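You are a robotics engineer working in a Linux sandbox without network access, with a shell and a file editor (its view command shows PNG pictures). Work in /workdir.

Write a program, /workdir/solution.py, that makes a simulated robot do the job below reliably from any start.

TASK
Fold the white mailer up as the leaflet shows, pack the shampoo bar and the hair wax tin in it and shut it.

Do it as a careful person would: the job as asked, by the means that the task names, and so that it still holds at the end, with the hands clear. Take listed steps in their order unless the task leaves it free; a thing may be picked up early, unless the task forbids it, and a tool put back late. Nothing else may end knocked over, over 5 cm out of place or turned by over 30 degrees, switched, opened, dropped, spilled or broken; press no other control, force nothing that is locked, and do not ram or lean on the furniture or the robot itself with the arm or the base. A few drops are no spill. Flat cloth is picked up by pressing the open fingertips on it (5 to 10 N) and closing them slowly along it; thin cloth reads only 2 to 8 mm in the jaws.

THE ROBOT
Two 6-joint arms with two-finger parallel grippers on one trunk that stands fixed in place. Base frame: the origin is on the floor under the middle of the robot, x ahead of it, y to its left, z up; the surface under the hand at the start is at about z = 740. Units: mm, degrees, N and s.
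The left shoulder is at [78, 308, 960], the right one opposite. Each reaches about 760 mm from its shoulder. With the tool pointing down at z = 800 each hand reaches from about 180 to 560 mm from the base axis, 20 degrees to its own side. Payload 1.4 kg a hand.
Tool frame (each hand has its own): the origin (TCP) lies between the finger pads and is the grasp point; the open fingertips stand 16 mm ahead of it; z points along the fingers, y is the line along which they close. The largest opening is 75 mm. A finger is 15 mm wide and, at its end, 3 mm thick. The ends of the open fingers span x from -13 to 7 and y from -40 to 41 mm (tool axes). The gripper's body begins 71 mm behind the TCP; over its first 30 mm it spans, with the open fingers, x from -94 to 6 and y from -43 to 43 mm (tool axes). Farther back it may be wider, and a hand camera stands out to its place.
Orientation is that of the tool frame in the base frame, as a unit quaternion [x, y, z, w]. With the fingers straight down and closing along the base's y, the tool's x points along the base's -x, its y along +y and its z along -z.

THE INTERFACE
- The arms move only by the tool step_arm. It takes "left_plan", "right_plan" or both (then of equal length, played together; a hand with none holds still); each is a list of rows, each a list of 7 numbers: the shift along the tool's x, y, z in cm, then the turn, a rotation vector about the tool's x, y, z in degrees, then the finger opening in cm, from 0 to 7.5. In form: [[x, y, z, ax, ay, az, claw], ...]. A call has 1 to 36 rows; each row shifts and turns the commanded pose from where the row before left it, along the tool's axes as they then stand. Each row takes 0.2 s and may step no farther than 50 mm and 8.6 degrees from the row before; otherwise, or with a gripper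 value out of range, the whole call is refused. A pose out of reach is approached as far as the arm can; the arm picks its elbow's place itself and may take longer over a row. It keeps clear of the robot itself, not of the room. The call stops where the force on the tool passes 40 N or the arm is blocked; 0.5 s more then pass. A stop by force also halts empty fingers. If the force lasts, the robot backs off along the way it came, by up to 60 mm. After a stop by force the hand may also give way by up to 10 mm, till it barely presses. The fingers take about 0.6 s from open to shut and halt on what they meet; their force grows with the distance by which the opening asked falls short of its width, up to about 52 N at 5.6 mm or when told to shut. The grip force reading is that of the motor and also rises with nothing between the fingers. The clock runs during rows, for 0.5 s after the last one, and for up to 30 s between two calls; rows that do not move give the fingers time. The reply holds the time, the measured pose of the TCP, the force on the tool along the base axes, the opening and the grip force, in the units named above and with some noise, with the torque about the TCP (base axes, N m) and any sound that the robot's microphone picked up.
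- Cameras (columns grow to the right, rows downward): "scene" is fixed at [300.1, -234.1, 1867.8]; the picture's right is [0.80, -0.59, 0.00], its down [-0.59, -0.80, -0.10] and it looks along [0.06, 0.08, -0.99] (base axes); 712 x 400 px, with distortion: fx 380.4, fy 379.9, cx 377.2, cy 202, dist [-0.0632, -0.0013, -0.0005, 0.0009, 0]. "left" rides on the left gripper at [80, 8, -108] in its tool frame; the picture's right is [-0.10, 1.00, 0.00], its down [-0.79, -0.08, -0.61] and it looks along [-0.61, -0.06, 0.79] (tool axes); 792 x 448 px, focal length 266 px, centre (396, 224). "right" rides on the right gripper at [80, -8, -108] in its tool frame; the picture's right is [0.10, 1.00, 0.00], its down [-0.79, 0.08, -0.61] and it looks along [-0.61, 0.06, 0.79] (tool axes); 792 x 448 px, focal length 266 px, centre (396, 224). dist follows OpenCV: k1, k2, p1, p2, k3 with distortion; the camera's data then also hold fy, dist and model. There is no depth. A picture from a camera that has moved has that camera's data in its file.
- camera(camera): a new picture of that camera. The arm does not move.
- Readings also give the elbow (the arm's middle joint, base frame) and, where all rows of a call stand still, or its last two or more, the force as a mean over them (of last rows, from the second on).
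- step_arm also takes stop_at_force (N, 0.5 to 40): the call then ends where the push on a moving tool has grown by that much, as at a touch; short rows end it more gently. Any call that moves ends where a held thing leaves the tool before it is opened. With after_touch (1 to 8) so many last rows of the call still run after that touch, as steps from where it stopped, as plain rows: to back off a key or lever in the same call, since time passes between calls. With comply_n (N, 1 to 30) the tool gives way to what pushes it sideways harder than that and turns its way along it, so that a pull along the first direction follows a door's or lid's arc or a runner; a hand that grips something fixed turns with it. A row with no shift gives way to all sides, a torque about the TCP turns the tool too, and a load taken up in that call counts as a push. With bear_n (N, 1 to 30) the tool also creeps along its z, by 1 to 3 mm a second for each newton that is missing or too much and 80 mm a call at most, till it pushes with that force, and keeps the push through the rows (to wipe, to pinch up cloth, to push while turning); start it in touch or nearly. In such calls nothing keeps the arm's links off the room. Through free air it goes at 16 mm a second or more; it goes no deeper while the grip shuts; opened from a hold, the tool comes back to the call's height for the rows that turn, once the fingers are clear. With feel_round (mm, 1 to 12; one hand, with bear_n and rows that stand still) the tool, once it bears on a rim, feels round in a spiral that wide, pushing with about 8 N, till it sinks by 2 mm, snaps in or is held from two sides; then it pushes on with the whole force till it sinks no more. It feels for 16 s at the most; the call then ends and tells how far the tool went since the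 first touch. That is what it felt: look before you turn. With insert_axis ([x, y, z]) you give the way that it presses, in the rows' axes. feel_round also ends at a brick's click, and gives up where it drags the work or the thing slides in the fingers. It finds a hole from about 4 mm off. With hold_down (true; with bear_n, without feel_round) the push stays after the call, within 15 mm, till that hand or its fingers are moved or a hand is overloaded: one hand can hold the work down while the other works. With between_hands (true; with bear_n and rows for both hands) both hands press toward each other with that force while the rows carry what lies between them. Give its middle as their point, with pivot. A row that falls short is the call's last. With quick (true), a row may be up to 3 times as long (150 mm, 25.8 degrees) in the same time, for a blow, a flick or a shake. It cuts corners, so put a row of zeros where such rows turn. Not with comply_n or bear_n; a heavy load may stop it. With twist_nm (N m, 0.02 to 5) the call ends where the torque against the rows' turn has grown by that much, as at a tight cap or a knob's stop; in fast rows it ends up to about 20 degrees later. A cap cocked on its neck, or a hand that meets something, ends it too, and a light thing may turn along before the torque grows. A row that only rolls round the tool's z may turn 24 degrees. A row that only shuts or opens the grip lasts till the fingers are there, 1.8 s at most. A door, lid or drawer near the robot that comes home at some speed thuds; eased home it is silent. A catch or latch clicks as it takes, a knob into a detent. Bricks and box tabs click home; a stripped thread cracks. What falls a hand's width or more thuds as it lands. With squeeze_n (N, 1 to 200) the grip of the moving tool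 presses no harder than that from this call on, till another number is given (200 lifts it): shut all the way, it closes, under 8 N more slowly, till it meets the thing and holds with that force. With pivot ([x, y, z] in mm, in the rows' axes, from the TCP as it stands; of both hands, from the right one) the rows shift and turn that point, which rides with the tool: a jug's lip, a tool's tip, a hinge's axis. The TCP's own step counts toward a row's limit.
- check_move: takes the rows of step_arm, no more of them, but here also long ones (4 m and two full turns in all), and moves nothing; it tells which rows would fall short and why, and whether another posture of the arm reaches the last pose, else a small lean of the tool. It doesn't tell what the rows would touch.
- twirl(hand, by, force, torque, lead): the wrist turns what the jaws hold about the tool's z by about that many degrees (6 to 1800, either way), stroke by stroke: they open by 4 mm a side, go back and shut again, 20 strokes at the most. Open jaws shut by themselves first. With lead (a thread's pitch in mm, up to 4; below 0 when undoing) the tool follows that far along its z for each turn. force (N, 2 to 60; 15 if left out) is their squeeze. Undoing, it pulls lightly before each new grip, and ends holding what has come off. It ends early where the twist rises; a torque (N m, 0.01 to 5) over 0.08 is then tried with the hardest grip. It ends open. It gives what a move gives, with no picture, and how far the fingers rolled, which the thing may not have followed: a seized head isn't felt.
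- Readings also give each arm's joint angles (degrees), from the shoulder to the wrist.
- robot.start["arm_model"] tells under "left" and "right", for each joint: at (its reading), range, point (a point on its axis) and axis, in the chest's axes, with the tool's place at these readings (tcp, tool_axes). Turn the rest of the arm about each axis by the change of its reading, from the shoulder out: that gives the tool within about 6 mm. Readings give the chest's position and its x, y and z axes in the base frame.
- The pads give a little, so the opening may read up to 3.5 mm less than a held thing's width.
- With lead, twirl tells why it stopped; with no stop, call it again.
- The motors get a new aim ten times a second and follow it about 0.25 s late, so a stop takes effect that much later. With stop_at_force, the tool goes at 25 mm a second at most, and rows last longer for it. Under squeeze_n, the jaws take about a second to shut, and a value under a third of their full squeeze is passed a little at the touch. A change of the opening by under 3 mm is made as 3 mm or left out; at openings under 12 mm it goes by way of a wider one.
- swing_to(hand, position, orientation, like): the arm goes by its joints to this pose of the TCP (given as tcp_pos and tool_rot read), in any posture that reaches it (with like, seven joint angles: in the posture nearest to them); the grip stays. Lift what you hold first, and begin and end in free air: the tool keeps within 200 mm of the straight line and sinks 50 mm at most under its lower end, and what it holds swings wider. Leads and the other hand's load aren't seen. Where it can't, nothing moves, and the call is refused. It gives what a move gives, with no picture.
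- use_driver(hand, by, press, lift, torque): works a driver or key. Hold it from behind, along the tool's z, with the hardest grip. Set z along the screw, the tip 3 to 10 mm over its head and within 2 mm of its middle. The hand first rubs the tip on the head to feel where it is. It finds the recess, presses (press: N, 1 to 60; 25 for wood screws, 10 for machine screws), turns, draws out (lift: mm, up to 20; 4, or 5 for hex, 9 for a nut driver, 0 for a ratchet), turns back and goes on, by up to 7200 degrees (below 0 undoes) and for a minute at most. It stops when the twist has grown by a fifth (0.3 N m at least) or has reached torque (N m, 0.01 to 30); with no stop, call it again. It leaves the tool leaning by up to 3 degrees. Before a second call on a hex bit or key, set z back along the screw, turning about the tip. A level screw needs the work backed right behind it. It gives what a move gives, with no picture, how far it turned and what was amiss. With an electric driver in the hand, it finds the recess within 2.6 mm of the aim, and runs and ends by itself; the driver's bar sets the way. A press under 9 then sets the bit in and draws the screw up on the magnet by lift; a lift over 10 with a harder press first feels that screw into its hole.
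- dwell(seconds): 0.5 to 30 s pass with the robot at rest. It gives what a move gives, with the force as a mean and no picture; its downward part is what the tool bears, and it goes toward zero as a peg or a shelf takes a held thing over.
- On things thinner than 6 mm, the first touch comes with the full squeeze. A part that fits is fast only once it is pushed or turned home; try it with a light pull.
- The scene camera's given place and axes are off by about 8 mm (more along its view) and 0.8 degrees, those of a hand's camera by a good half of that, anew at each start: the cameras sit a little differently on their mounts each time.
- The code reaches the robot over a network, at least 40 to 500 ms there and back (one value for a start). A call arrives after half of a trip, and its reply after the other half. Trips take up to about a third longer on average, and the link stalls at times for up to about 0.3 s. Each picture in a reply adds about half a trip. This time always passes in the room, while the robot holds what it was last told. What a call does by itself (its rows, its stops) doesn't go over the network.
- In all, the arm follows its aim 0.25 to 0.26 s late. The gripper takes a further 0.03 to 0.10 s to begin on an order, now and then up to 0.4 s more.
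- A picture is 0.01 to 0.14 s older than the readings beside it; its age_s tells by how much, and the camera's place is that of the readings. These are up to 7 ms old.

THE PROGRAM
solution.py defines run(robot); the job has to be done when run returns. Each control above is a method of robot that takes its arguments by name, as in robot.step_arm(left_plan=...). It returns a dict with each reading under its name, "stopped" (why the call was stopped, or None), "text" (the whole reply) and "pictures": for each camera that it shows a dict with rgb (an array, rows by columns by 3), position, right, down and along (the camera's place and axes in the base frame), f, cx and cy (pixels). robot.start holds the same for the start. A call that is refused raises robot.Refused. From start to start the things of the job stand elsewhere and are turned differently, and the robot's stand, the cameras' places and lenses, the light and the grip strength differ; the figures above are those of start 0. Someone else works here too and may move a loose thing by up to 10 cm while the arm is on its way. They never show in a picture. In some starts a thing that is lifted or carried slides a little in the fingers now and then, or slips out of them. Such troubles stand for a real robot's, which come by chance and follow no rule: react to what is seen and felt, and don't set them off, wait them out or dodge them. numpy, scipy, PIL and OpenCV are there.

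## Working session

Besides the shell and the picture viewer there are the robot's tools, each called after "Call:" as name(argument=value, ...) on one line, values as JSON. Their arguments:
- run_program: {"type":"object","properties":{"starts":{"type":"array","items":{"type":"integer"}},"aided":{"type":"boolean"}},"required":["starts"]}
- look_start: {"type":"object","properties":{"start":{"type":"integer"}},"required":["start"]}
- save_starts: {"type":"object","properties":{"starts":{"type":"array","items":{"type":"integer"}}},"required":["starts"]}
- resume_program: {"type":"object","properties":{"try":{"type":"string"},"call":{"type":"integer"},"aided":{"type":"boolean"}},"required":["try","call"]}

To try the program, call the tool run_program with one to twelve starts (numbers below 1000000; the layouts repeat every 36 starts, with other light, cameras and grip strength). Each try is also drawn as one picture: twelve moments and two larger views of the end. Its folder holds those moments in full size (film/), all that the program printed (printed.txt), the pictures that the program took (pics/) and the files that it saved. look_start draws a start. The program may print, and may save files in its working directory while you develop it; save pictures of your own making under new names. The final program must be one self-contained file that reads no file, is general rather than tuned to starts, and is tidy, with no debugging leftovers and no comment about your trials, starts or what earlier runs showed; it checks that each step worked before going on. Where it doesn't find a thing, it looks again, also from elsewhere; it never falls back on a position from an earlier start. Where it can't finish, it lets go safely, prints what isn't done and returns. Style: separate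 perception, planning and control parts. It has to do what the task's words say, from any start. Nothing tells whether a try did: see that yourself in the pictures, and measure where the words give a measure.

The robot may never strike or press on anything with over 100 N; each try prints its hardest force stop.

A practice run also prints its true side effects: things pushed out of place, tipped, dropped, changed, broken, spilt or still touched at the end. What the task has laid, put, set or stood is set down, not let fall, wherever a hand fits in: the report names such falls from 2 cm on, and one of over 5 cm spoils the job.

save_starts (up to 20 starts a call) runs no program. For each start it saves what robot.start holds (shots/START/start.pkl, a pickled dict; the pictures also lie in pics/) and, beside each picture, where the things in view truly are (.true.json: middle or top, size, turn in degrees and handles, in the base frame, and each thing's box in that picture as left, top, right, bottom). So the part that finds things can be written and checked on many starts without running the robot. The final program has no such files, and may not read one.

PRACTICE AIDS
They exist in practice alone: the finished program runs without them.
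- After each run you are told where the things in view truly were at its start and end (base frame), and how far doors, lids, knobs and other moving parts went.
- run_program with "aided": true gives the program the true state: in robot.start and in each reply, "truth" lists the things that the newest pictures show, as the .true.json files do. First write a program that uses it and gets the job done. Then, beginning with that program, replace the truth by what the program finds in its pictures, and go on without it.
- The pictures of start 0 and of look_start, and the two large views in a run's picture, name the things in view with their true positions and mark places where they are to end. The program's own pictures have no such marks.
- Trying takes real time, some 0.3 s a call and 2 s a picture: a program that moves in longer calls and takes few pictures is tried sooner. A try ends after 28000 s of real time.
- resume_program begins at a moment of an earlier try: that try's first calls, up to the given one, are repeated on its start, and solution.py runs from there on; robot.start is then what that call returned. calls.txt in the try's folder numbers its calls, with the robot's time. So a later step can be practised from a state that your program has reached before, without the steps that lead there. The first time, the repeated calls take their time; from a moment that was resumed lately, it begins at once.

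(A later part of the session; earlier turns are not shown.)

```bash
cd /workdir && ls && wc -l dev/* && cat mk.sh l.sh dry.sh && cat tmp/plan.json
```

```text
__pycache__
dev
dry.sh
l.sh
lg.sh
lg2.sh
mk.sh
pics
runs
shots
solution.py
start0
tmp
   268 dev/a_geom.py
   438 dev/b_percept.py
   140 dev/b_survey.py
   198 dev/c_plan.py
   324 dev/d_control.py
    32 dev/dbg.py
    88 dev/dry.py
     0 dev/e0.py
    22 dev/e1.py
     7 dev/e10.py
    33 dev/e11.py
    28 dev/e2.py
    27 dev/e3.py
    15 dev/e4.py
     7 dev/e5.py
    16 dev/e6.py
     5 dev/e7.py
    16 dev/e8.py
     5 dev/e9.py
   572 dev/e_job.py
    56 dev/fit0.py
     1 dev/head.py
    47 dev/kin.py
    43 dev/lib0.py
    22 dev/mo.py
   123 dev/model.py
    18 dev/mont.py
    63 dev/srch.py
     2 dev/tail.py
    18 dev/viz.py
    99 dev/y_dev.py
    67 dev/z_dev.py
  2800 total
#!/bin/sh
cd /workdir; cat dev/head.py dev/a_geom.py dev/b_percept.py dev/b_survey.py dev/c_plan.py dev/d_control.py dev/e_job.py dev/dbg.py dev/y_dev.py dev/z_dev.py "$@" dev/tail.py > solution.py; python3 -m py_compile solution.py
#!/bin/sh
# l.sh RUN_startS from to : part of a log
awk -v a=${2:-0} -v b=${3:-9999} '{n=$1; if($1=="G"||$1=="S"||$1=="===="||$1=="**") n=$2+0; else if($1=="####") n=$3+0; else if ($1 !~ /^[0-9]+$/) n=last; last=n; if(n>=a&&n<=b) print}' /workdir/runs/$1/log.txt | sed 's/-0\([] ]\)/0\1/g; s/ | $//; s/[a-z_]*\(:[0-9]*\)/&/'
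#!/bin/sh
# builds an empty program under another name for dry runs, leaves solution.py alone
cd /workdir; mkdir -p tmp/dry; cat dev/head.py dev/a_geom.py dev/b_percept.py dev/b_survey.py dev/c_plan.py dev/d_control.py dev/e_job.py dev/dbg.py dev/y_dev.py dev/z_dev.py dev/e0.py dev/tail.py > tmp/dry/solution.py; python3 "$@"
{"troubles": 2, "minutes": 45}
```

```bash
cd /workdir && cat dev/a_geom.py
```

```text
"""Folds a roll-end mailer from its flat blank, packs two things in it and shuts it, with two arms."""
import contextlib
import copy
import re
from functools import partial

import cv2
import numpy as np
from scipy.spatial.transform import Rotation

HANDS = ('left', 'right')
CAMERAS = ('scene', *HANDS)
OTHER = {'left': 'right', 'right': 'left'}
SIDE = {'left': 1, 'right': -1}
X, Y, UP = np.eye(3)
TIP = np.array([3.0, 0.0, 16.0])


class Trouble(Exception):
    """Something did not go as planned."""


# ---------------------------------------------------------------- geometry

def unit(v):
    v = np.asarray(v, float)
    return v / np.linalg.norm(v)


def rotv(v):
    """Rotation matrix of a rotation vector (radians)."""
    x, y, z = v
    a = np.sqrt(x * x + y * y + z * z)
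    if a < 1e-12:
        return np.eye(3)
    K = np.array([[0, -z, y], [z, 0, -x], [-y, x, 0]]) / a
    return np.eye(3) + np.sin(a) * K + (1 - np.cos(a)) * K @ K


def logr(R):
    """Rotation vector (radians) of a rotation matrix."""
    v = np.array([R[2, 1] - R[1, 2], R[0, 2] - R[2, 0], R[1, 0] - R[0, 1]]) / 2
    s, c = np.linalg.norm(v), (np.trace(R) - 1) / 2
    if c < -0.9:
        return Rotation.from_matrix(R).as_rotvec()
    return v * (np.arctan2(s, c) / s if s > 1e-9 else 1.0)


def turn(axis, degrees):
    return rotv(unit(axis) * np.radians(degrees))


def frame(z, x):
    """Axes with z as given and x as near to the given one as can be."""
    z = unit(z)
    x = np.asarray(x, float)
    x = unit(x - z * (x @ z))
    return np.column_stack([x, np.cross(z, x), z])


def hom(R=None, t=None):
    T = np.eye(4)
    if R is not None:
        T[:3, :3] = R
    if t is not None:
        T[:3, 3] = t
    return T


def about(axis, degrees, point):
    """The turn about an axis through a point."""
    R = turn(axis, degrees)
    return hom(R, point - R @ point)


def inv(T):
    return hom(T[:3, :3].T, -T[:3, :3].T @ T[:3, 3])


def apply(T, points):
    return np.asarray(points, float) @ T[:3, :3].T + T[:3, 3]


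def blend(A, B, u):
    """The pose at the fraction u of the way from A to B."""
    return hom(A[:3, :3] @ rotv(u * logr(A[:3, :3].T @ B[:3, :3])), A[:3, 3] + u * (B[:3, 3] - A[:3, 3]))


def apart(A, B):
    """Distance (mm) and angle (degrees) between two poses."""
    return np.linalg.norm(A[:3, 3] - B[:3, 3]), np.degrees(np.linalg.norm(logr(A[:3, :3].T @ B[:3, :3])))


def wrap(degrees):
    return (degrees + 180) % 360 - 180


def yaw_of(T):
    return np.degrees(np.arctan2(T[1, 0], T[0, 0]))


def inside(outline, xy):
    """Which of the points lie in the polygon."""
    P = np.asarray(outline, float)
    Q = np.roll(P, -1, 0)
    x, y = xy[..., 0, None], xy[..., 1, None]
    dy = np.where(Q[:, 1] == P[:, 1], 1e-9, Q[:, 1] - P[:, 1])
    crossed = ((P[:, 1] > y) != (Q[:, 1] > y)) & (x < P[:, 0] + (y - P[:, 1]) * (Q[:, 0] - P[:, 0]) / dy)
    return crossed.sum(-1) % 2 == 1


# ---------------------------------------------------------------- the mailer
# Its frame: origin in the middle of the floor panel, x to its right, y toward the lid, z up.

CARD = 3.0
TABLE = 740.0


def level_pose(x, y, yaw):
    return hom(turn(UP, yaw), [x, y, TABLE])


def mirror(points):
    return [(-x, y) for x, y in points][::-1]


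def arc(cx, cy, r, first, last, n=5):
    return [(cx + r * np.cos(a), cy + r * np.sin(a)) for a in np.radians(np.linspace(first, last, n))]


def panel_table():
    """name -> (parent, a point of its crease, direction away from the crease, outline), on the flat blank."""
    tuck = [(67.5, 212)] + arc(50.5, 248.7, 17, 0, 90)
    ear = [(80, 54.8), (124, 54.8), (127.3, 58), (127.3, 95.3), (103, 108.7), (80, 110.5)]
    table = {
        'floor': (None, (0, 0), (0, 1), [(83.2, -51.5), (83.2, 51.5), (-83.2, 51.5), (-83.2, -51.5)]),
        'front': ('floor', (0, -51.5), (0, -1),
                  [(-80, -51.5), (-80, -112)] + arc(0, -112, 9.5, 180, 0) + [(80, -112), (80, -51.5)]),
        'back': ('floor', (0, 51.5), (0, 1), [(80, 51.5), (80, 112.5), (-80, 112.5), (-80, 51.5)]),
        'lid': ('back', (0, 112.5), (0, 1), [(72.1, 112.5), (72.1, 212), (-72.1, 212), (-72.1, 112.5)]),
        'tuck': ('lid', (0, 212), (0, 1), tuck + mirror(tuck)),
    }
    sides = {
        'outer': ('floor', 83.2, [(83.2, -53), (144.3, -53), (144.3, 53), (83.2, 53)]),
        'top': ('outer', 144.3, [(144.3, -49), (151.1, -49), (151.1, 49), (144.3, 49)]),
        'inner': ('top', 151.1, [(151.1, -49), (209.8, -46), (209.8, 46), (151.1, 49)]),
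        'backear': ('back', 80, ear),
        'frontear': ('front', 80, [(x, -y) for x, y in ear][::-1]),
        'wing': ('lid', 72.1, [(72.1, 114.5), (85, 117.8), (97, 124.5), (110, 137.5), (123.5, 156),
                               (123.5, 187.5), (72.1, 204)]),
    }
    for tag, s in (('R', 1), ('L', -1)):
        for name, (parent, x, outline) in sides.items():
            table[name + tag] = (parent + tag if parent in sides else parent, (s * x, 0), (s, 0),
                                 outline if s > 0 else mirror(outline))
    return table


PANELS = panel_table()
NAMES = list(PANELS)
FOLDS = NAMES[1:]


def panel_poses(angles):
    """Pose of each panel in the mailer's frame, for crease angles in degrees."""
    poses = {'floor': np.eye(4)}
    for name in FOLDS:
        parent, point, out, _ = PANELS[name]
        R = turn((out[1], -out[0], 0), angles.get(name, 0))
        c = np.array([*point, 0.0])
        poses[name] = poses[parent] @ hom(R, c - R @ c)
    return poses


def carried_by(name):
    """The panel and all that hang on it."""
    return [name] + [m for child in FOLDS if PANELS[child][0] == name for m in carried_by(child)]


# ---------------------------------------------------------------- the arms

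def slab(x0, x1, y0, y1, z):
    return [(x, y, z) for x in (x0, x1) for y in (y0, y1)]


def hand_hulls(hand, opening):
    """Corners of convex pieces that make up a hand, in its tool frame."""
    cuts = [slab(-1, 7, 0, 1.6, 16), slab(-21, 7, 0, 6, -10), slab(-40, 7, 0, 16, -32),
            slab(-62, 7, 0, 23, -47), slab(-90, 7, 0, 23, -53), slab(-90, 7, 0, 23, -70)]
    hulls = [(np.array(a + b) + [0, opening / 2, 0]) * [1, s, 1] for s in (1, -1) for a, b in zip(cuts, cuts[1:])]
    hulls.append(np.array(slab(-94, 7, -43, 43, -62) + slab(-94, 7, -43, 43, -95)))
    hulls.append(np.array([(x, y, z) for x, y in arc(-44, 0, 33, 0, 315, 8) for z in (-95, -200)]))
    y = 8 if hand == 'left' else -8
    hulls.append(np.array(slab(-15, 80, y - 7, y + 7, -112) + slab(-15, 80, y - 7, y + 7, -128)))
    hulls.append(np.array(slab(72, 104, y - 15, y + 15, -102) + slab(72, 104, y - 15, y + 15, -134)))
    return [h.astype(float) for h in hulls]


def camera_mount(hand):
    s = 1 if hand == 'left' else -1
    return hom(frame([-0.6092, -0.0596 * s, 0.7908], [-0.0974 * s, 0.9952, 0]), [79.8, 7.8 * s, -108.2])


class Chain:
    """Kinematics of one arm; angles in radians, without the joint that does not move."""
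    MOVING = [0, 1, 3, 4, 5, 6]
    STRETCHED = np.radians(22)

    def __init__(self, start, hand):
        model = start['arm_model'][hand]
        chest = np.array(start['chest position'], float)
        self.at = np.radians(model['at'])[self.MOVING]
        self.limits = np.radians(model['range'])[self.MOVING]
        self.limits[2, 0] = self.STRETCHED
        self.points = np.array(model['point'])[self.MOVING] + chest
        self.axes = np.array([unit(a) for a in np.array(model['axis'])[self.MOVING]])
        x, _, z = model['tool_axes']
        self.tool = hom(frame(z, x), np.array(model['tcp']) + chest)

    def links(self, q):
        """Pose of the tool, and a point and the direction of each joint's axis."""
        R, t = np.eye(3), np.zeros(3)
        points, axes = np.empty((6, 3)), np.empty((6, 3))
        for i in range(6):
            points[i], axes[i] = R @ self.points[i] + t, R @ self.axes[i]
            R = R @ rotv(self.axes[i] * (q[i] - self.at[i]))
            t = points[i] - R @ self.points[i]
        return hom(R, t) @ self.tool, points, axes

    def forward(self, q):
        return self.links(q)[0]

    def jacobian(self, q):
        T, points, axes = self.links(q)
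        return np.vstack([np.cross(axes, T[:3, 3] - points).T, axes.T])

    def solve(self, goal, q, steps=40):
        """Joint angles for a pose, from a guess, and what is left of the error (mm)."""
        for _ in range(steps):
            T, points, axes = self.links(q)
            e = np.r_[goal[:3, 3] - T[:3, 3], 200 * logr(goal[:3, :3] @ T[:3, :3].T)]
            if e @ e < 0.01:
                break
            J = np.vstack([np.cross(axes, T[:3, 3] - points).T, 200 * axes.T])
            dq = np.linalg.solve(J.T @ J + 25 * np.eye(6), J.T @ e)
            q = np.clip(q + dq * min(1, 0.3 / np.abs(dq).max()), *self.limits.T)
        return q, np.linalg.norm(e)

    def rods(self, q):
        """Wrist and forearm as rods with round ends: both ends and the radius."""
        _, points, axes = self.links(q)
        motor = points[4] + 15 * axes[4]
        return [(points[4], motor + 10 * axes[4], 36), (motor, points[3], 32), (points[3], points[2], 36)]

    def margin(self, q):
        """Degrees that are left to the nearest joint limit."""
        return np.degrees(min((q - self.limits[:, 0]).min(), (self.limits[:, 1] - q).min()))


class Reading:
    """What a reply tells about one arm."""

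    def __init__(self, reply, hand):
        self.pose = hom(Rotation.from_quat(reply[hand + '_tool_rot']).as_matrix(), reply[hand + '_tcp_pos'])
        self.q = np.radians(reply[hand + '_joint angles'])[Chain.MOVING]
        self.opening = float(reply[hand + '_gripper_width'])
        self.force = np.array(reply[hand + '_force'], float)
```

```bash
cd /workdir && cat dev/d_control.py
```

```text
# ---------------------------------------------------------------- control

class Arm:
    """One arm's command, and what has been learnt about how its soft, sticky joints follow it."""
    STIFFNESS = 1000 * np.array([80, 80, 80, 11, 11.5, 10])
    CENTRE = np.array([350.0, 0.0, 800.0])
    FRICTION, SAG = slice(6, 12), slice(12, 18)
    SAG_SIGMA = np.radians(0.15)

    def __init__(self, chain):
        self.chain = chain
        self.x = np.r_[np.zeros(6), np.radians([0.25] * 6), np.zeros(6)]
        self.P = np.diag(np.r_[np.zeros(6), np.radians([0.07] * 6), [self.SAG_SIGMA] * 6] ** 2)
        self.command = self.q = self.way = self.aim = None

    def start_over(self, reading, aim):
        """Takes the place where the hand stands as its command, which is then known only roughly."""
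        self.command, self.q, self.way, self.aim = reading.pose, reading.q, np.zeros(6), aim
        self.doubt(reading)

    def doubt(self, reading):
        spread = np.linalg.inv(self.lever(reading.pose)) @ self.chain.jacobian(reading.q) * np.radians(0.45)
        self.P[:6] = self.P[:, :6] = 0
        self.P[:6, :6] = spread @ spread.T

    def lever(self, pose):
        """How a small shift and turn about CENTRE moves a pose."""
        A = np.eye(6)
        A[:3, 3:] = np.cross(np.eye(3), pose[:3, 3] - self.CENTRE).T
        return A

    def command_for(self, pose, q, way, load):
        """What to ask of the joints so that they come to a pose, moving the given way and under a load."""
        lead = way * self.x[self.FRICTION] - self.x[self.SAG] + self.chain.jacobian(q).T @ load / self.STIFFNESS
        return self.chain.forward(q + lead) @ inv(self.chain.forward(q)) @ pose

    def advance(self, aim, command, q, way):
        keep = np.exp(-np.degrees(np.abs(q - self.q).max()) / 40)
        self.x[self.SAG] *= keep
        self.P[self.SAG] *= keep
        self.P[:, self.SAG] *= keep
        self.P[self.SAG, self.SAG] += (1 - keep ** 2) * self.SAG_SIGMA ** 2 * np.eye(6)
        self.aim, self.command, self.q, self.way = aim, command, q, way

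    def learn(self, reading):
        """Learns from where the free hand has come to rest."""
        J = self.chain.jacobian(reading.q)
        H = np.hstack([self.lever(reading.pose), -J * self.way, J])
        off = np.r_[reading.pose[:3, 3] - self.command[:3, 3], logr(reading.pose[:3, :3] @ self.command[:3, :3].T)]
        residual = off - H @ self.x
        noise = np.radians(0.08 + 0.15 * (1 - np.abs(self.way)))
        S = H @ self.P @ H.T + (J * noise ** 2) @ J.T + np.diag([0.02] * 3 + [1e-6] * 3)
        if residual @ np.linalg.solve(S, residual) > 60:
            return
        gain = self.P @ H.T @ np.linalg.inv(S)
        self.x += gain @ residual
        self.P -= gain @ H @ self.P
        R = rotv(self.x[3:6])
        self.command = hom(R, self.x[:3] + self.CENTRE - R @ self.CENTRE) @ self.command
        self.x[:6] = 0


class Rig:
    """The arms and cameras, moved and read in true poses."""

    def __init__(self, robot):
        self.robot = robot
        self.chains = {h: Chain(robot.start, h) for h in HANDS}
        self.belief = Belief(self.chains)
        self.arms = {h: Arm(self.chains[h]) for h in HANDS}
        self.clicked, self.tints = False, {}
        self.take(robot.start)
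        for hand in HANDS:
            self.arms[hand].start_over(self.readings[hand], Aim(self.tool(hand), self.readings[hand].opening))

    def take(self, reply):
        self.readings = {h: Reading(reply, h) for h in HANDS}
        self.clicked |= 'heard: click' in reply.get('text', '')

    def tool(self, hand):
        """Where the hand is."""
        return self.belief.tool(hand, self.readings[hand].pose, self.readings[hand].q)

    def aim(self, hand):
        return self.arms[hand].aim

    def look(self, camera):
        view = View(camera, self.robot.camera(camera=camera)['pictures'][camera], self.readings)
        if camera not in self.tints:
            self.tints[camera] = view.wood_tint()
        view.balance(self.tints[camera])
        if camera in HANDS:
            self.belief.wander(camera)
        return view

    def wait(self, seconds):
        self.take(self.robot.dwell(seconds=seconds))

    def next_row(self, hand, last, aim):
        """The row that leads on to an aim, and the state after it: aim, command, joint angles, their way."""
        _, command, q, way = last
        pose, q_new, _ = self.belief.reading_for(hand, aim.pose, q)
        way = np.clip(way + np.degrees(q_new - q) / 0.1, -1, 1)
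        D = inv(command) @ self.arms[hand].command_for(pose, q_new, way, aim.load)
        spin = logr(D[:3, :3])
        spin *= min(1, np.radians(8.5) / (np.linalg.norm(spin) + 1e-12))
        shift = D[:3, 3] * min(1, 49 / (np.linalg.norm(D[:3, 3]) + 1e-12))
        row = [float(v) for v in (*shift / 10, *np.degrees(spin), np.clip(aim.opening, 0, 75) / 10)]
        return row, (aim, command @ hom(rotv(spin), shift), q_new, way)

    def rows(self, paths, step, swing):
        """Cuts paths of equal length into short steps: for each hand a list of rows with the states after them."""
        rows = {h: [(None, (a.aim, a.command, a.q, a.way))] for h, a in self.arms.items() if h in paths}
        for goals in zip(*paths.values()):
            legs = {h: (rows[h][-1][1][0], goal) for h, goal in zip(paths, goals)}
            n = 1
            for begin, goal in legs.values():
                far, turned = apart(begin.pose, goal.pose)
                n = max(n, far / step, turned / swing, np.abs(goal.load - begin.load)[:3].max() / 1.5)
            n = int(np.ceil(n))
            for h, (begin, goal) in legs.items():
                for i in range(n):
                    rows[h].append(self.next_row(h, rows[h][-1][1], begin.toward(goal, (i + 1) / n)))
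        return {h: r[1:] for h, r in rows.items()}

    def send(self, rows, options):
        """One call to the arms; returns why it stopped early, if it did."""
        try:
            reply = self.robot.step_arm(**{h + '_plan': [row for row, _ in r] for h, r in rows.items()}, **options)
        except self.robot.Refused as refusal:
            raise Trouble(f'a move was refused: {refusal}') from refusal
        self.take(reply)
        short = max(map(float, re.findall(r'short by ([\d.]+) mm', reply['text'])), default=0)
        for hand, r in rows.items():
            arm = self.arms[hand]
            arm.advance(*r[-1][1])
            if reply['stopped'] or short > 12:
                arm.start_over(self.readings[hand], Aim(self.tool(hand), arm.aim.opening))
            elif short:
                arm.doubt(self.readings[hand])
        return reply['stopped'] or ('a pose was out of reach' if short > 12 else None)

    def play(self, paths, step=20.0, swing=6.0, rest=0, free=False, carrying=False, **options):
        """Takes the hands through lists of aims of equal length. Free hands learn from where they come to rest."""
        rows = self.rows(paths, step, swing)
        for r in rows.values():
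            r += [([0.0] * 6 + r[-1][0][6:], r[-1][1])] * (rest + free)
        for i in range(0, len(next(iter(rows.values()))), 36):
            stopped = self.send({h: r[i:i + 36] for h, r in rows.items()}, options)
            if stopped:
                slipped = re.search(r'row (\d+).*held thing left', stopped)
                if carrying or not slipped:
                    raise Trouble(stopped)
                left = {h: [state[0] for _, state in r[i + int(slipped[1]) - 1:]] for h, r in rows.items()}
                return self.play(left, step, swing, 0, free, **options)
        if free:
            for h in rows:
                self.arms[h].learn(self.readings[h])

    def move(self, hand, *aims, **options):
        self.play({hand: aims}, **options)

    def travel(self, **paths):
        """Moves free hands at a good pace."""
        self.play(paths, step=40, swing=8, free=True)

    def place(self, hand, *aims, within=1.0, **options):
        """Moves a free hand, and corrects it till its fingertips are that near (mm) to the last aim."""
        self.move(hand, *aims, free=True, **options)
        for _ in range(3):
            if np.linalg.norm(apply(self.tool(hand), TIP) - apply(aims[-1].pose, TIP)) < within:
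                break
            self.arms[hand].q = self.readings[hand].q
            self.move(hand, aims[-1], free=True)

    def compliance(self, hand):
        """How far (mm) the fingertips give for each newton, as a matrix."""
        J = self.chains[hand].jacobian(self.arms[hand].q)
        J = J[:3] + np.cross(J[3:].T, self.aim(hand).pose[:3, :3] @ TIP).T
        return (J / Arm.STIFFNESS) @ J.T


class Bench:
    """Handling of the mailer, in its own frame."""

    def __init__(self, rig):
        self.rig, self.belief = rig, rig.belief

    def frame(self):
        return self.belief.frame()

    def angle(self, panel):
        return self.belief.angles()[panel]

    def axis(self, direction):
        """The level axis of the mailer that is nearest to a direction of the base frame."""
        local = self.frame()[:3, :3].T @ direction
        return max((X, -X, Y, -Y), key=lambda a: a @ local)

    def aim(self, hand):
        return self.rig.aim(hand).within(inv(self.frame()))

    def tip(self, hand, tip=TIP):
        return apply(inv(self.frame()) @ self.rig.tool(hand), tip)

    def move(self, hand, *aims, **options):
        self.rig.move(hand, *[a.within(self.frame()) for a in aims], **options)

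    def place(self, hand, *aims, **options):
        self.rig.place(hand, *[a.within(self.frame()) for a in aims], **options)

    def park(self, *hands, at=(330, 340, 180)):
        """Takes open hands to their own sides, where their cameras overlook the table."""
        points = {h: np.array(at) * [1, SIDE[h], 1] + TABLE * UP for h in hands}
        self.rig.travel(**{h: [from_above(self.rig.chains[h], points[h], 75, 10, 0, SIDE[h] * 20)] for h in hands})

    def withdraw(self):
        """Takes the load off both hands, opens them a little and brings them away from the work."""
        for hand in HANDS:
            here = Aim(self.rig.tool(hand), self.rig.readings[hand].opening)
            opened = here.opened(min(here.opening + 16, 75))
            away = opened.backed(60)
            high = from_above(self.rig.chains[hand], [*away.pose[:2, 3], TABLE + 250], opened.opening)
            for aim in (here, opened, away, away.toward(high, 0.3).shifted(40 * UP), high):
                with contextlib.suppress(Trouble):
                    self.rig.move(hand, aim, rest=1)
            for height in (270, 180):
                with contextlib.suppress(Trouble):
                    self.park(hand, at=(330, 340, height))

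    def glance(self, *cameras, slid=1.5, fingertips=False, **bent):
        """Updates the mailer's pose and creases from new pictures; 'bent' gives the likely angles of fresh folds."""
        views = [self.rig.look(camera) for camera in cameras]
        if fingertips:
            self.belief.see_fingertips(views[0])
        prior = self.belief.loosen(slid, slid / 2, slid / 1.5).expect(6, **bent).copy()
        fit = self.belief.see(views)
        for panel in bent:
            if fit.of(panel).denies(0.55):
                fit = self.belief.take_best(views, prior.otherwise_bent(panel))
                prior.expect(4, **{panel: self.angle(panel)})
        if fit.denies(0.55):
            views = views if 'scene' in cameras else [self.rig.look('scene'), *views]
            fit = self.belief.take_best(views, prior.elsewhere(), 0.8)
            if not fit.confirms(0.65):
                self.belief.x, self.belief.P = prior.x, prior.P
                raise Trouble('the mailer does not look as it should')
        return fit

    def approach(self, hand, *aims, within=1.0, **options):
        """Brings a hand to where it is to begin, looks from there and sets it right."""
        self.move(hand, *aims, step=30, free=True, **options)
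        for _ in range(3):
            before = self.frame() @ aims[-1].pose
            self.glance(hand)
            if apart(before, self.frame() @ aims[-1].pose)[0] < 12:
                return self.place(hand, aims[-1], within=within)
            self.move(hand, self.aim(hand).backed(40), aims[-1].backed(40), aims[-1], free=True)
        raise Trouble('the mailer keeps moving')

    def hold(self, hand, R, point, *via, force=20.0):
        """Presses the shut fingers on the floor panel."""
        touch = tip_at(R, [*point, CARD])
        self.approach(hand, *via, touch.shifted(12 * UP), within=1.5)
        self.move(hand, touch.pushing(-3 * UP), touch.pushing(-force * UP), step=4)

    def let_go(self, hand, *via):
        eased = self.aim(hand).backed(0)
        self.move(hand, eased, eased.shifted(12 * UP), step=6)
        self.move(hand, *via, free=True)

    def release(self, hand, back=45, up=40):
        """Lets go of a panel that is between the fingers."""
        eased = self.aim(hand).backed(0)
        self.move(hand, eased, eased.opened(30), rest=2)
        self.move(hand, eased.opened(30).backed(back), eased.opened(30).backed(back).shifted(up * UP), free=True)

    def bend(self, hand, stroke, first, peak, moment, first_moment=0.0):
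        """Pushes a panel round till the fingertip tells that it is at the peak; returns that angle and the moment."""
        self.move(hand, *stroke.aims(first, peak, first_moment, moment), step=8)
        for _ in range(6):
            angle = stroke.angle_at(self.tip(hand), peak)
            if angle > peak - 1.5 or moment > 15 * stroke.radius:
                break
            push = self.frame()[:3, :3] @ panel_axes(stroke.panel, stroke.state(peak))[1]
            force = 0.8 * np.radians(peak - angle) * stroke.radius / (push @ self.rig.compliance(hand) @ push)
            moment += np.clip(force, 0.5, 2.5) * stroke.radius
            self.move(hand, stroke.aim(peak, moment))
        return stroke.angle_at(self.tip(hand), peak), moment

    def follow(self, hand, *aims, most=4.0):
        """Goes from aim to aim against something that yields, adding the force that it takes to keep up."""
        R, extra = self.frame()[:3, :3], np.zeros(3)
        for aim in aims:
            for _ in range(3):
                self.move(hand, Aim(aim.pose, aim.opening, aim.load + aim.pushing(extra).load), step=6, rest=1)
                behind = apply(aim.pose, TIP) - self.tip(hand)
                extra = extra + 0.7 * R.T @ np.linalg.solve(self.rig.compliance(hand) + 0.5 * np.eye(3), R @ behind)
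                extra *= min(1, most / (np.linalg.norm(extra) + 1e-9))
                if np.linalg.norm(behind[1:]) < 3.5:
                    break

    def drag(self, goal, near_edge, force=6.0):
        """Slides the flat blank some way toward a goal under one fingertip of each hand."""
        rig = self.rig
        frames, tracks = plan_drag(rig.chains, self.frame(), goal, near_edge)
        aims = {h: [from_above(rig.chains[h], point) for point in tracks[h]] for h in HANDS}
        rig.travel(**{h: [aims[h][0].shifted(70 * UP)] for h in HANDS})
        self.glance(*HANDS, slid=0.3)
        if apart(frames[0], self.frame())[0] > 10:
            return
        rig.play({h: [aims[h][0].shifted(10 * UP)] for h in HANDS}, free=True)
        rig.play({h: [aims[h][0].pushing(-2 * UP), aims[h][0].pushing(-force * UP)] for h in HANDS}, step=4)
        held = [apply(inv(self.frame()) @ rig.tool(h), TIP) for h in HANDS]
        ways = {h: [unit(way) for way in np.gradient(tracks[h], axis=0)] for h in HANDS}
        rig.play({h: [aim.pushing(force * (0.6 * way - UP)) for aim, way in zip(aims[h], ways[h])] for h in HANDS},
                 step=10, swing=4, rest=1)
        tips = [apply(rig.tool(h), TIP) for h in HANDS]
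        pose, local = (hom(frame(UP, a - b), (a + b) / 2) for a, b in (tips, held))
        self.belief.move_box(pose @ inv(local), 8, 4)
        here = {h: Aim(rig.tool(h), 0) for h in HANDS}
        rig.play({h: [here[h].shifted(3 * UP), here[h].shifted(20 * UP), here[h].shifted(80 * UP)] for h in HANDS}, free=True)
        self.glance(*CAMERAS)
```

```bash
cd /workdir && sed -n 1,290p dev/e_job.py
```

```text
# ---------------------------------------------------------------- the job

class Job(Bench):
    """The steps of the job. Each goes by what is seen of the mailer, so it can be begun again."""
    LOOKOUTS = [(330, 340, 180), (380, 230, 260), (400, 470, 260)]

    def __init__(self, rig):
        super().__init__(rig)
        self.near_edge = self.leaflet = None
        self.things = {}

    # ---- getting to know the table

    def look_out(self):
        """Takes both hands to one lookout after another."""
        for place in self.LOOKOUTS:
            self.park(*HANDS, at=place)
            yield

    def find_blank(self):
        for _ in self.look_out():
            views = [self.rig.look(camera) for camera in CAMERAS]
            for view in views[1:]:
                self.belief.see_fingertips(view)
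            found = {view: TableMap(Sight(view, self.belief)).find_blank() for view in views}
            views.sort(key=found.get, reverse=True)
            guess = self.belief.copy().move_box(level_pose(*found[views[0]][1:]), 30, 5)
            if guess.see(views, 3).confirms(0.75):
                self.belief.x, self.belief.P = guess.x, guess.P
                return
        raise Trouble('the mailer was not found')

    def calibrate(self, *outlooks):
        """Learns the errors of each arm from pictures of the flat blank."""
        for hand in HANDS:
            for outlook in outlooks:
                middle = apply(self.frame(), BLANK_MIDDLE / 2)
                self.rig.travel(**{hand: [overlook(self.rig.chains[hand], hand, middle, *outlook)]})
                self.glance(hand, slid=0, fingertips=True)
            self.park(hand)

    def survey(self):
        self.find_blank()
        self.calibrate((60, 150, 0, 0, -35), (30, 100, 15, 0, 35))
        self.near_edge, self.leaflet = free_table(TableMap(Sight(self.rig.look('scene'), self.belief)), self.frame())
        self.things = dict(zip(HANDS, sorted((BAR, TIN), key=lambda thing: -self.locate(thing)[1])))

    # ---- handling the things

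    def sight(self, thing, *cameras, ground=TABLE):
        """x, y and yaw of a thing, or None."""
        score, place = max(thing.find(Sight(self.rig.look(camera), self.belief), ground) for camera in cameras)
        return np.array(place) if score > 0.33 else None

    def locate(self, thing):
        for _ in self.look_out():
            if (place := self.sight(thing, *CAMERAS)) is not None:
                return place
        raise Trouble(f'the {thing.name} was not found')

    def carry(self, hand, *aims, **options):
        self.rig.move(hand, *[aim.opened(0) for aim in aims], carrying=True, **options)
        if abs(self.rig.readings[hand].opening - Thing.WIDTH + 1.5) > 4.5:
            raise Trouble('the thing is not between the fingers')

    def pick(self, hand, place, leans):
        """Takes up the hand's thing; returns the grip's lean and tilt, or None where the arm can't do it so."""
        rig, thing = self.rig, self.things[hand]
        aim, plan = overlook(rig.chains[hand], hand, place, 50, 120), None
        for _ in range(5):
            rig.travel(**{hand: [aim]})
            before, place = place, self.sight(thing, hand)
            if place is None:
                raise Trouble(f'the {thing.name} is no longer where it was')
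            turned = (place[2] - before[2] + 90) % 180 - 90
            if plan and np.linalg.norm((place - before)[:2]) < 15 and abs(turned) < 12:
                break
            if not (plan := plan_grip(rig.chains[hand], hand, thing, place, leans)):
                return None
            aim = grip_at(place, *plan).backed(55)
        grip = grip_at(place, plan[0] + turned, *plan[1:])
        rig.place(hand, grip.backed(30), within=2)
        rig.move(hand, grip, step=10, free=True)
        self.carry(hand, grip, squeeze_n=12, rest=5)
        self.carry(hand, grip.shifted(18 * UP).pushing(UP), step=8)
        return plan[1:]

    def shift(self, hand, place):
        """Sets the hand's thing down out of the way, where it is easy to take up again."""
        held = self.pick(hand, place, (-25, -12, 0, 12, 24, 35, 42))
        if not held:
            raise Trouble(f'the {self.things[hand].name} is out of reach')
        down = aside(hand, *held)
        self.carry(hand, down.shifted(18 * UP).pushing(UP), step=15)
        self.carry(hand, down, step=5)
        self.rig.move(hand, down, rest=3)
        self.rig.move(hand, down.backed(60), free=True)
        self.park(hand)

    def make_room(self):
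        for hand, thing in self.things.items():
            place = self.locate(thing)
            if SIDE[hand] * place[1] < 435:
                self.shift(hand, place)

    def holds(self, place):
        return (np.abs(apply(inv(self.frame()), [*place[:2], TABLE])[:2]) < [65, 35]).all()

    def pack(self, hand):
        thing, s = self.things[hand], SIDE[hand]
        place = self.locate(thing)
        if self.holds(place):
            return
        for _ in range(3):
            if self.pick(hand, place, [35]):
                break
            self.shift(hand, self.locate(thing))
            place = self.locate(thing)
        else:
            raise Trouble(f'the {thing.name} is out of reach')
        level = grip_at((s * 33, 1), 90, 35, ground=CARD).pushing(UP)
        down = level.within(about(Y, -s * 14, np.array([s * 7, 0, CARD])))
        beside = level.shifted([-s * 215, -15, 18])
        over = down.shifted([s * 2, -6, 72])
        self.carry(hand, beside.within(self.frame()), step=15)
        self.glance('scene', OTHER[hand], slid=0.5)
        self.sight(thing, hand, ground=TABLE + 21)
        path = [beside.shifted(35 * UP), over.shifted([-s * 130, -12, 0]), over.shifted(-12 * Y), over]
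        self.carry(hand, *[aim.within(self.frame()) for aim in path], step=15)
        self.carry(hand, down.shifted([s * 2, -4, 40]).within(self.frame()), down.backed(0).within(self.frame()), step=6)
        opened = down.backed(0).opened(61)
        self.move(hand, opened, rest=3)
        way_out = [opened.shifted([s * 2, -12, 30]), *[aim.backed(0).opened(61) for aim in path[2:0:-1]]]
        self.move(hand, *way_out, step=10, free=True)
        self.park(hand)
        self.glance(*CAMERAS)
        place = self.sight(thing, *CAMERAS, ground=TABLE + CARD)
        if place is not None and not self.holds(place):
            raise Trouble(f'the {thing.name} did not stay in the mailer')

    # ---- front and back walls, with the lid to one side of the robot

    def centre_blank(self):
        x = min(max(405, self.near_edge + 95), self.leaflet - 225)
        goal = level_pose(x, 0, 179 if abs(yaw_of(self.frame())) > 90 else 1)
        for _ in range(7):
            far, turned = apart(self.frame(), goal)
            if far < 15 and turned < 4.5:
                self.park(*HANDS)
                return self.calibrate((90, 55, 25, 20, 45), (70, 55, 25, -20, -45), (50, 60, 0, 0, 0))
            self.drag(goal, self.near_edge)
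        raise Trouble('the blank would not slide into place')

    def prise(self, hand, R, push):
        """Lifts the tuck's edge by friction against one finger, so far that the lid keeps a little of the bend."""
        edge = np.array([0, 265.7, -CARD / 2])
        tip = finger_tip(R, 70, Y)
        at = tip_at(R, on_panel('tuck', edge, {}), 70, tip)
        self.approach(hand, at.shifted(14 * Y + 50 * UP), at.shifted(8 * Y + 12 * UP))
        self.move(hand, at.shifted(6 * Y + UP), at.shifted(6 * Y).pushing(-3 * UP, tip),
                  at.pushing(-2 * Y - 3 * UP, tip), at.pushing(-push * Y - 2 * UP, tip), step=3)
        path = []
        for angle in np.linspace(0, 30, 9)[1:]:
            strain = min(angle / 18, 1)
            state = {'back': angle, 'lid': 12 * strain, 'tuck': 4 * strain}
            place = on_panel('tuck', edge, state)
            chord = unit(place - 51.5 * Y)
            aim = tip_at(rotv(0.7 * logr(panel_poses(state)['tuck'][:3, :3])) @ R, place, 70, tip)
            path.append(aim.pushing(-push * chord + 2.0 * strain * unit(UP - chord * chord[2]), tip))
        self.move(hand, *path, step=6)
        self.move(hand, *path[-2::-1], at.shifted(4 * UP), at.shifted(20 * Y + 20 * UP), step=10)
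        self.glance(hand, lid=5)

    def get_under(self, hand, stroke, edge, look=True):
        """Slides the shut fingers under a raised edge."""
        out = np.array([*PANELS[stroke.panel][2], 0.0])
        under = tip_at(stroke.axes(0), [*stroke.point[:2], 1.5])
        before = under.shifted((edge - stroke.point @ out) * out)
        (self.approach if look else self.place)(hand, before.shifted(30 * out + 30 * UP), before.shifted(14 * out + 6 * UP))
        self.move(hand, before.shifted(8 * out), under, step=4)

    def set_upright(self, hand, stroke, angle, moment):
        """Holds a wall far past upright till it only springs back to upright."""
        for seconds in (7, 12, 20):
            _, moment = self.bend(hand, stroke, angle, 151, moment)
            self.rig.wait(seconds)
            self.move(hand, *stroke.aims(151, 62, moment, 0), step=10)
            self.glance(hand, 'scene', **{stroke.panel: 84})
            angle, moment = 62, min(moment, 300)
            if not 55 < self.angle(stroke.panel) < 81:
                break
        if self.angle(stroke.panel) < 76:
            raise Trouble(f'the {stroke.panel} wall does not stand')

    def sides(self):
        """The hand on the lid's side, the other hand, and the mailer's axis that points to the robot."""
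        hand = 'right' if self.axis(-Y) @ Y > 0 else 'left'
        return hand, OTHER[hand], self.axis(-X)

    def inside_axes(self, near):
        """Tool axes for a hand between the front and back walls; near the robot it has less room to lean."""
        return hand_axes(-near, np.interp(self.frame()[0, 3], [350, 390], [12, 25]), near)

    def raise_back(self):
        pusher, holder, near = self.sides()
        R = hand_axes(Y, 52, near)
        self.hold(holder, R, (0, -25), tip_at(R, [0, -70, 70]), force=22)

        def axes(angle):
            return hand_axes(-Y, np.interp(angle, [30, 75, 110], [46, 55, 48]), near)

        stroke = Stroke('back', 50, 0, axes, {})
        if self.angle('back') < 40:
            for push in (4.5, 5.5, 6.5):
                if on_panel('tuck', 265 * Y, self.belief.angles())[2] < 9:
                    self.prise(pusher, hand_axes(-Y, 7, near), push)
            far = Stroke('back', 206, 0, axes, {})
            self.get_under(pusher, far, 265.7)
            self.move(pusher, *far.aims(2, 20, 0, 300), *far.aims(20, 108, 300, 300), step=12)
            self.move(pusher, *far.aims(108, 74, 300, 0), step=15)
            self.move(pusher, stroke.aim(74), step=12)
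            self.belief.expect(6, lid=8).expect(5, backearL=-5, backearR=-5)
            self.set_upright(pusher, stroke, 74, 130)
        else:
            first = self.angle('back') - 20
            self.approach(pusher, stroke.aim(first).shifted(120 * Y), stroke.aim(first))
            self.set_upright(pusher, stroke, first, 130)
        self.move(pusher, self.aim(pusher).shifted(60 * Y), free=True)
        self.let_go(holder, tip_at(R, [0, -70, 70]))
        self.glance(*CAMERAS)

    def raise_front(self):
        holder, pusher, near = self.sides()
        x = 20 * near[0]
        stroke = Stroke('front', 44, x, lambda angle: hand_axes(Y, np.interp(angle, [90, 130], [48, 57]), near), {})
        way, first = over_lid(near), self.angle('front') - 15
        if first < 15:
            angles = self.belief.angles()
            R = frame(-panel_axes('tuck', angles)[0] * np.cos(0.4) - near * np.sin(0.4), near)
            grip = tip_at(R, on_panel('tuck', [0, 243, 0], angles), 30)
            self.place(holder, grip.backed(60).shifted(60 * Y), grip.backed(45), grip, within=2)
            self.move(holder, grip.opened(0), squeeze_n=15, rest=4)
            self.approach(pusher, tip_at(stroke.axes(0), [x, -140, 25]), within=3)
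            tipped = [grip.opened(0).within(about(-X, a, np.array([0, 53, 0]))) for a in (10, 20, 30)]
            self.move(holder, *tipped, step=10)
            self.belief.move_box(self.frame() @ hom(t=5 * Y), 0, 0)
            self.get_under(pusher, stroke, 112, look=False)
            self.move(holder, *tipped[1::-1], grip.opened(0), step=10)
            self.move(holder, grip, rest=2)
            self.belief.expect(3, back=angles['back'] - 2)
            way[0], first = grip.backed(35), 20
        else:
            self.approach(pusher, stroke.aim(first).shifted(-50 * Y + 30 * UP), stroke.aim(first))
        self.glance(pusher, 'scene', slid=5, front=max(first - 14, self.angle('front')))
        R = turn(X, 8) @ self.inside_axes(near)
        self.hold(holder, R, (x, 22), *way, tip_at(R, [x, 8, 70]), force=24)
        self.glance(pusher)
        self.move(pusher, *stroke.aims(min(first, 60), 70, 280, 250), step=8)
        self.belief.expect(5, frontearL=-5, frontearR=-5)
        self.set_upright(pusher, stroke, 70, 150)
        self.move(pusher, self.aim(pusher).shifted(-50 * Y + 30 * UP), free=True)
        self.let_go(holder, tip_at(R, [x, 8, 70]), *over_lid(near)[::-1])
        self.park(*HANDS)
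        self.glance(*CAMERAS)

    def face_front(self):
        """Takes the front wall between the fingers and slides the mailer round till its front faces the robot."""
        goal = level_pose(min(max(415, self.near_edge + 80), self.leaflet - 185), 0, -90)
        for _ in range(4):
            far, turned = apart(self.frame(), goal)
            if far < 12 and turned < 4:
                return
            hand, angles = 'right' if wrap(yaw_of(self.frame()) + 90) < 0 else 'left', self.belief.angles()
            s = -SIDE[hand]
            R = turn(X, 90 - angles['front']) @ self.inside_axes(s * X)
            grip = tip_at(R, on_panel('front', [s * 20, -90, 0], angles), 30)
            way = over_lid(s * X) if turned > 40 else []
            self.approach(hand, *way, grip.backed(45).shifted(40 * UP), grip.backed(45), within=3)
            self.place(hand, grip, within=2)
            self.move(hand, grip.opened(0), squeeze_n=25, rest=4)
            now = self.frame()
            held = inv(self.rig.tool(hand)) @ now
            self.rig.move(hand, *[grip.opened(0).within(blend(now, goal, u)) for u in np.linspace(0, 1, 9)[1:]],
                          step=12, swing=5)
            self.belief.move_box(self.rig.tool(hand) @ held, 4, 3)
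            self.release(hand, 60, 10)
            self.park(hand)
            self.glance(*CAMERAS, front=angles['front'])
```

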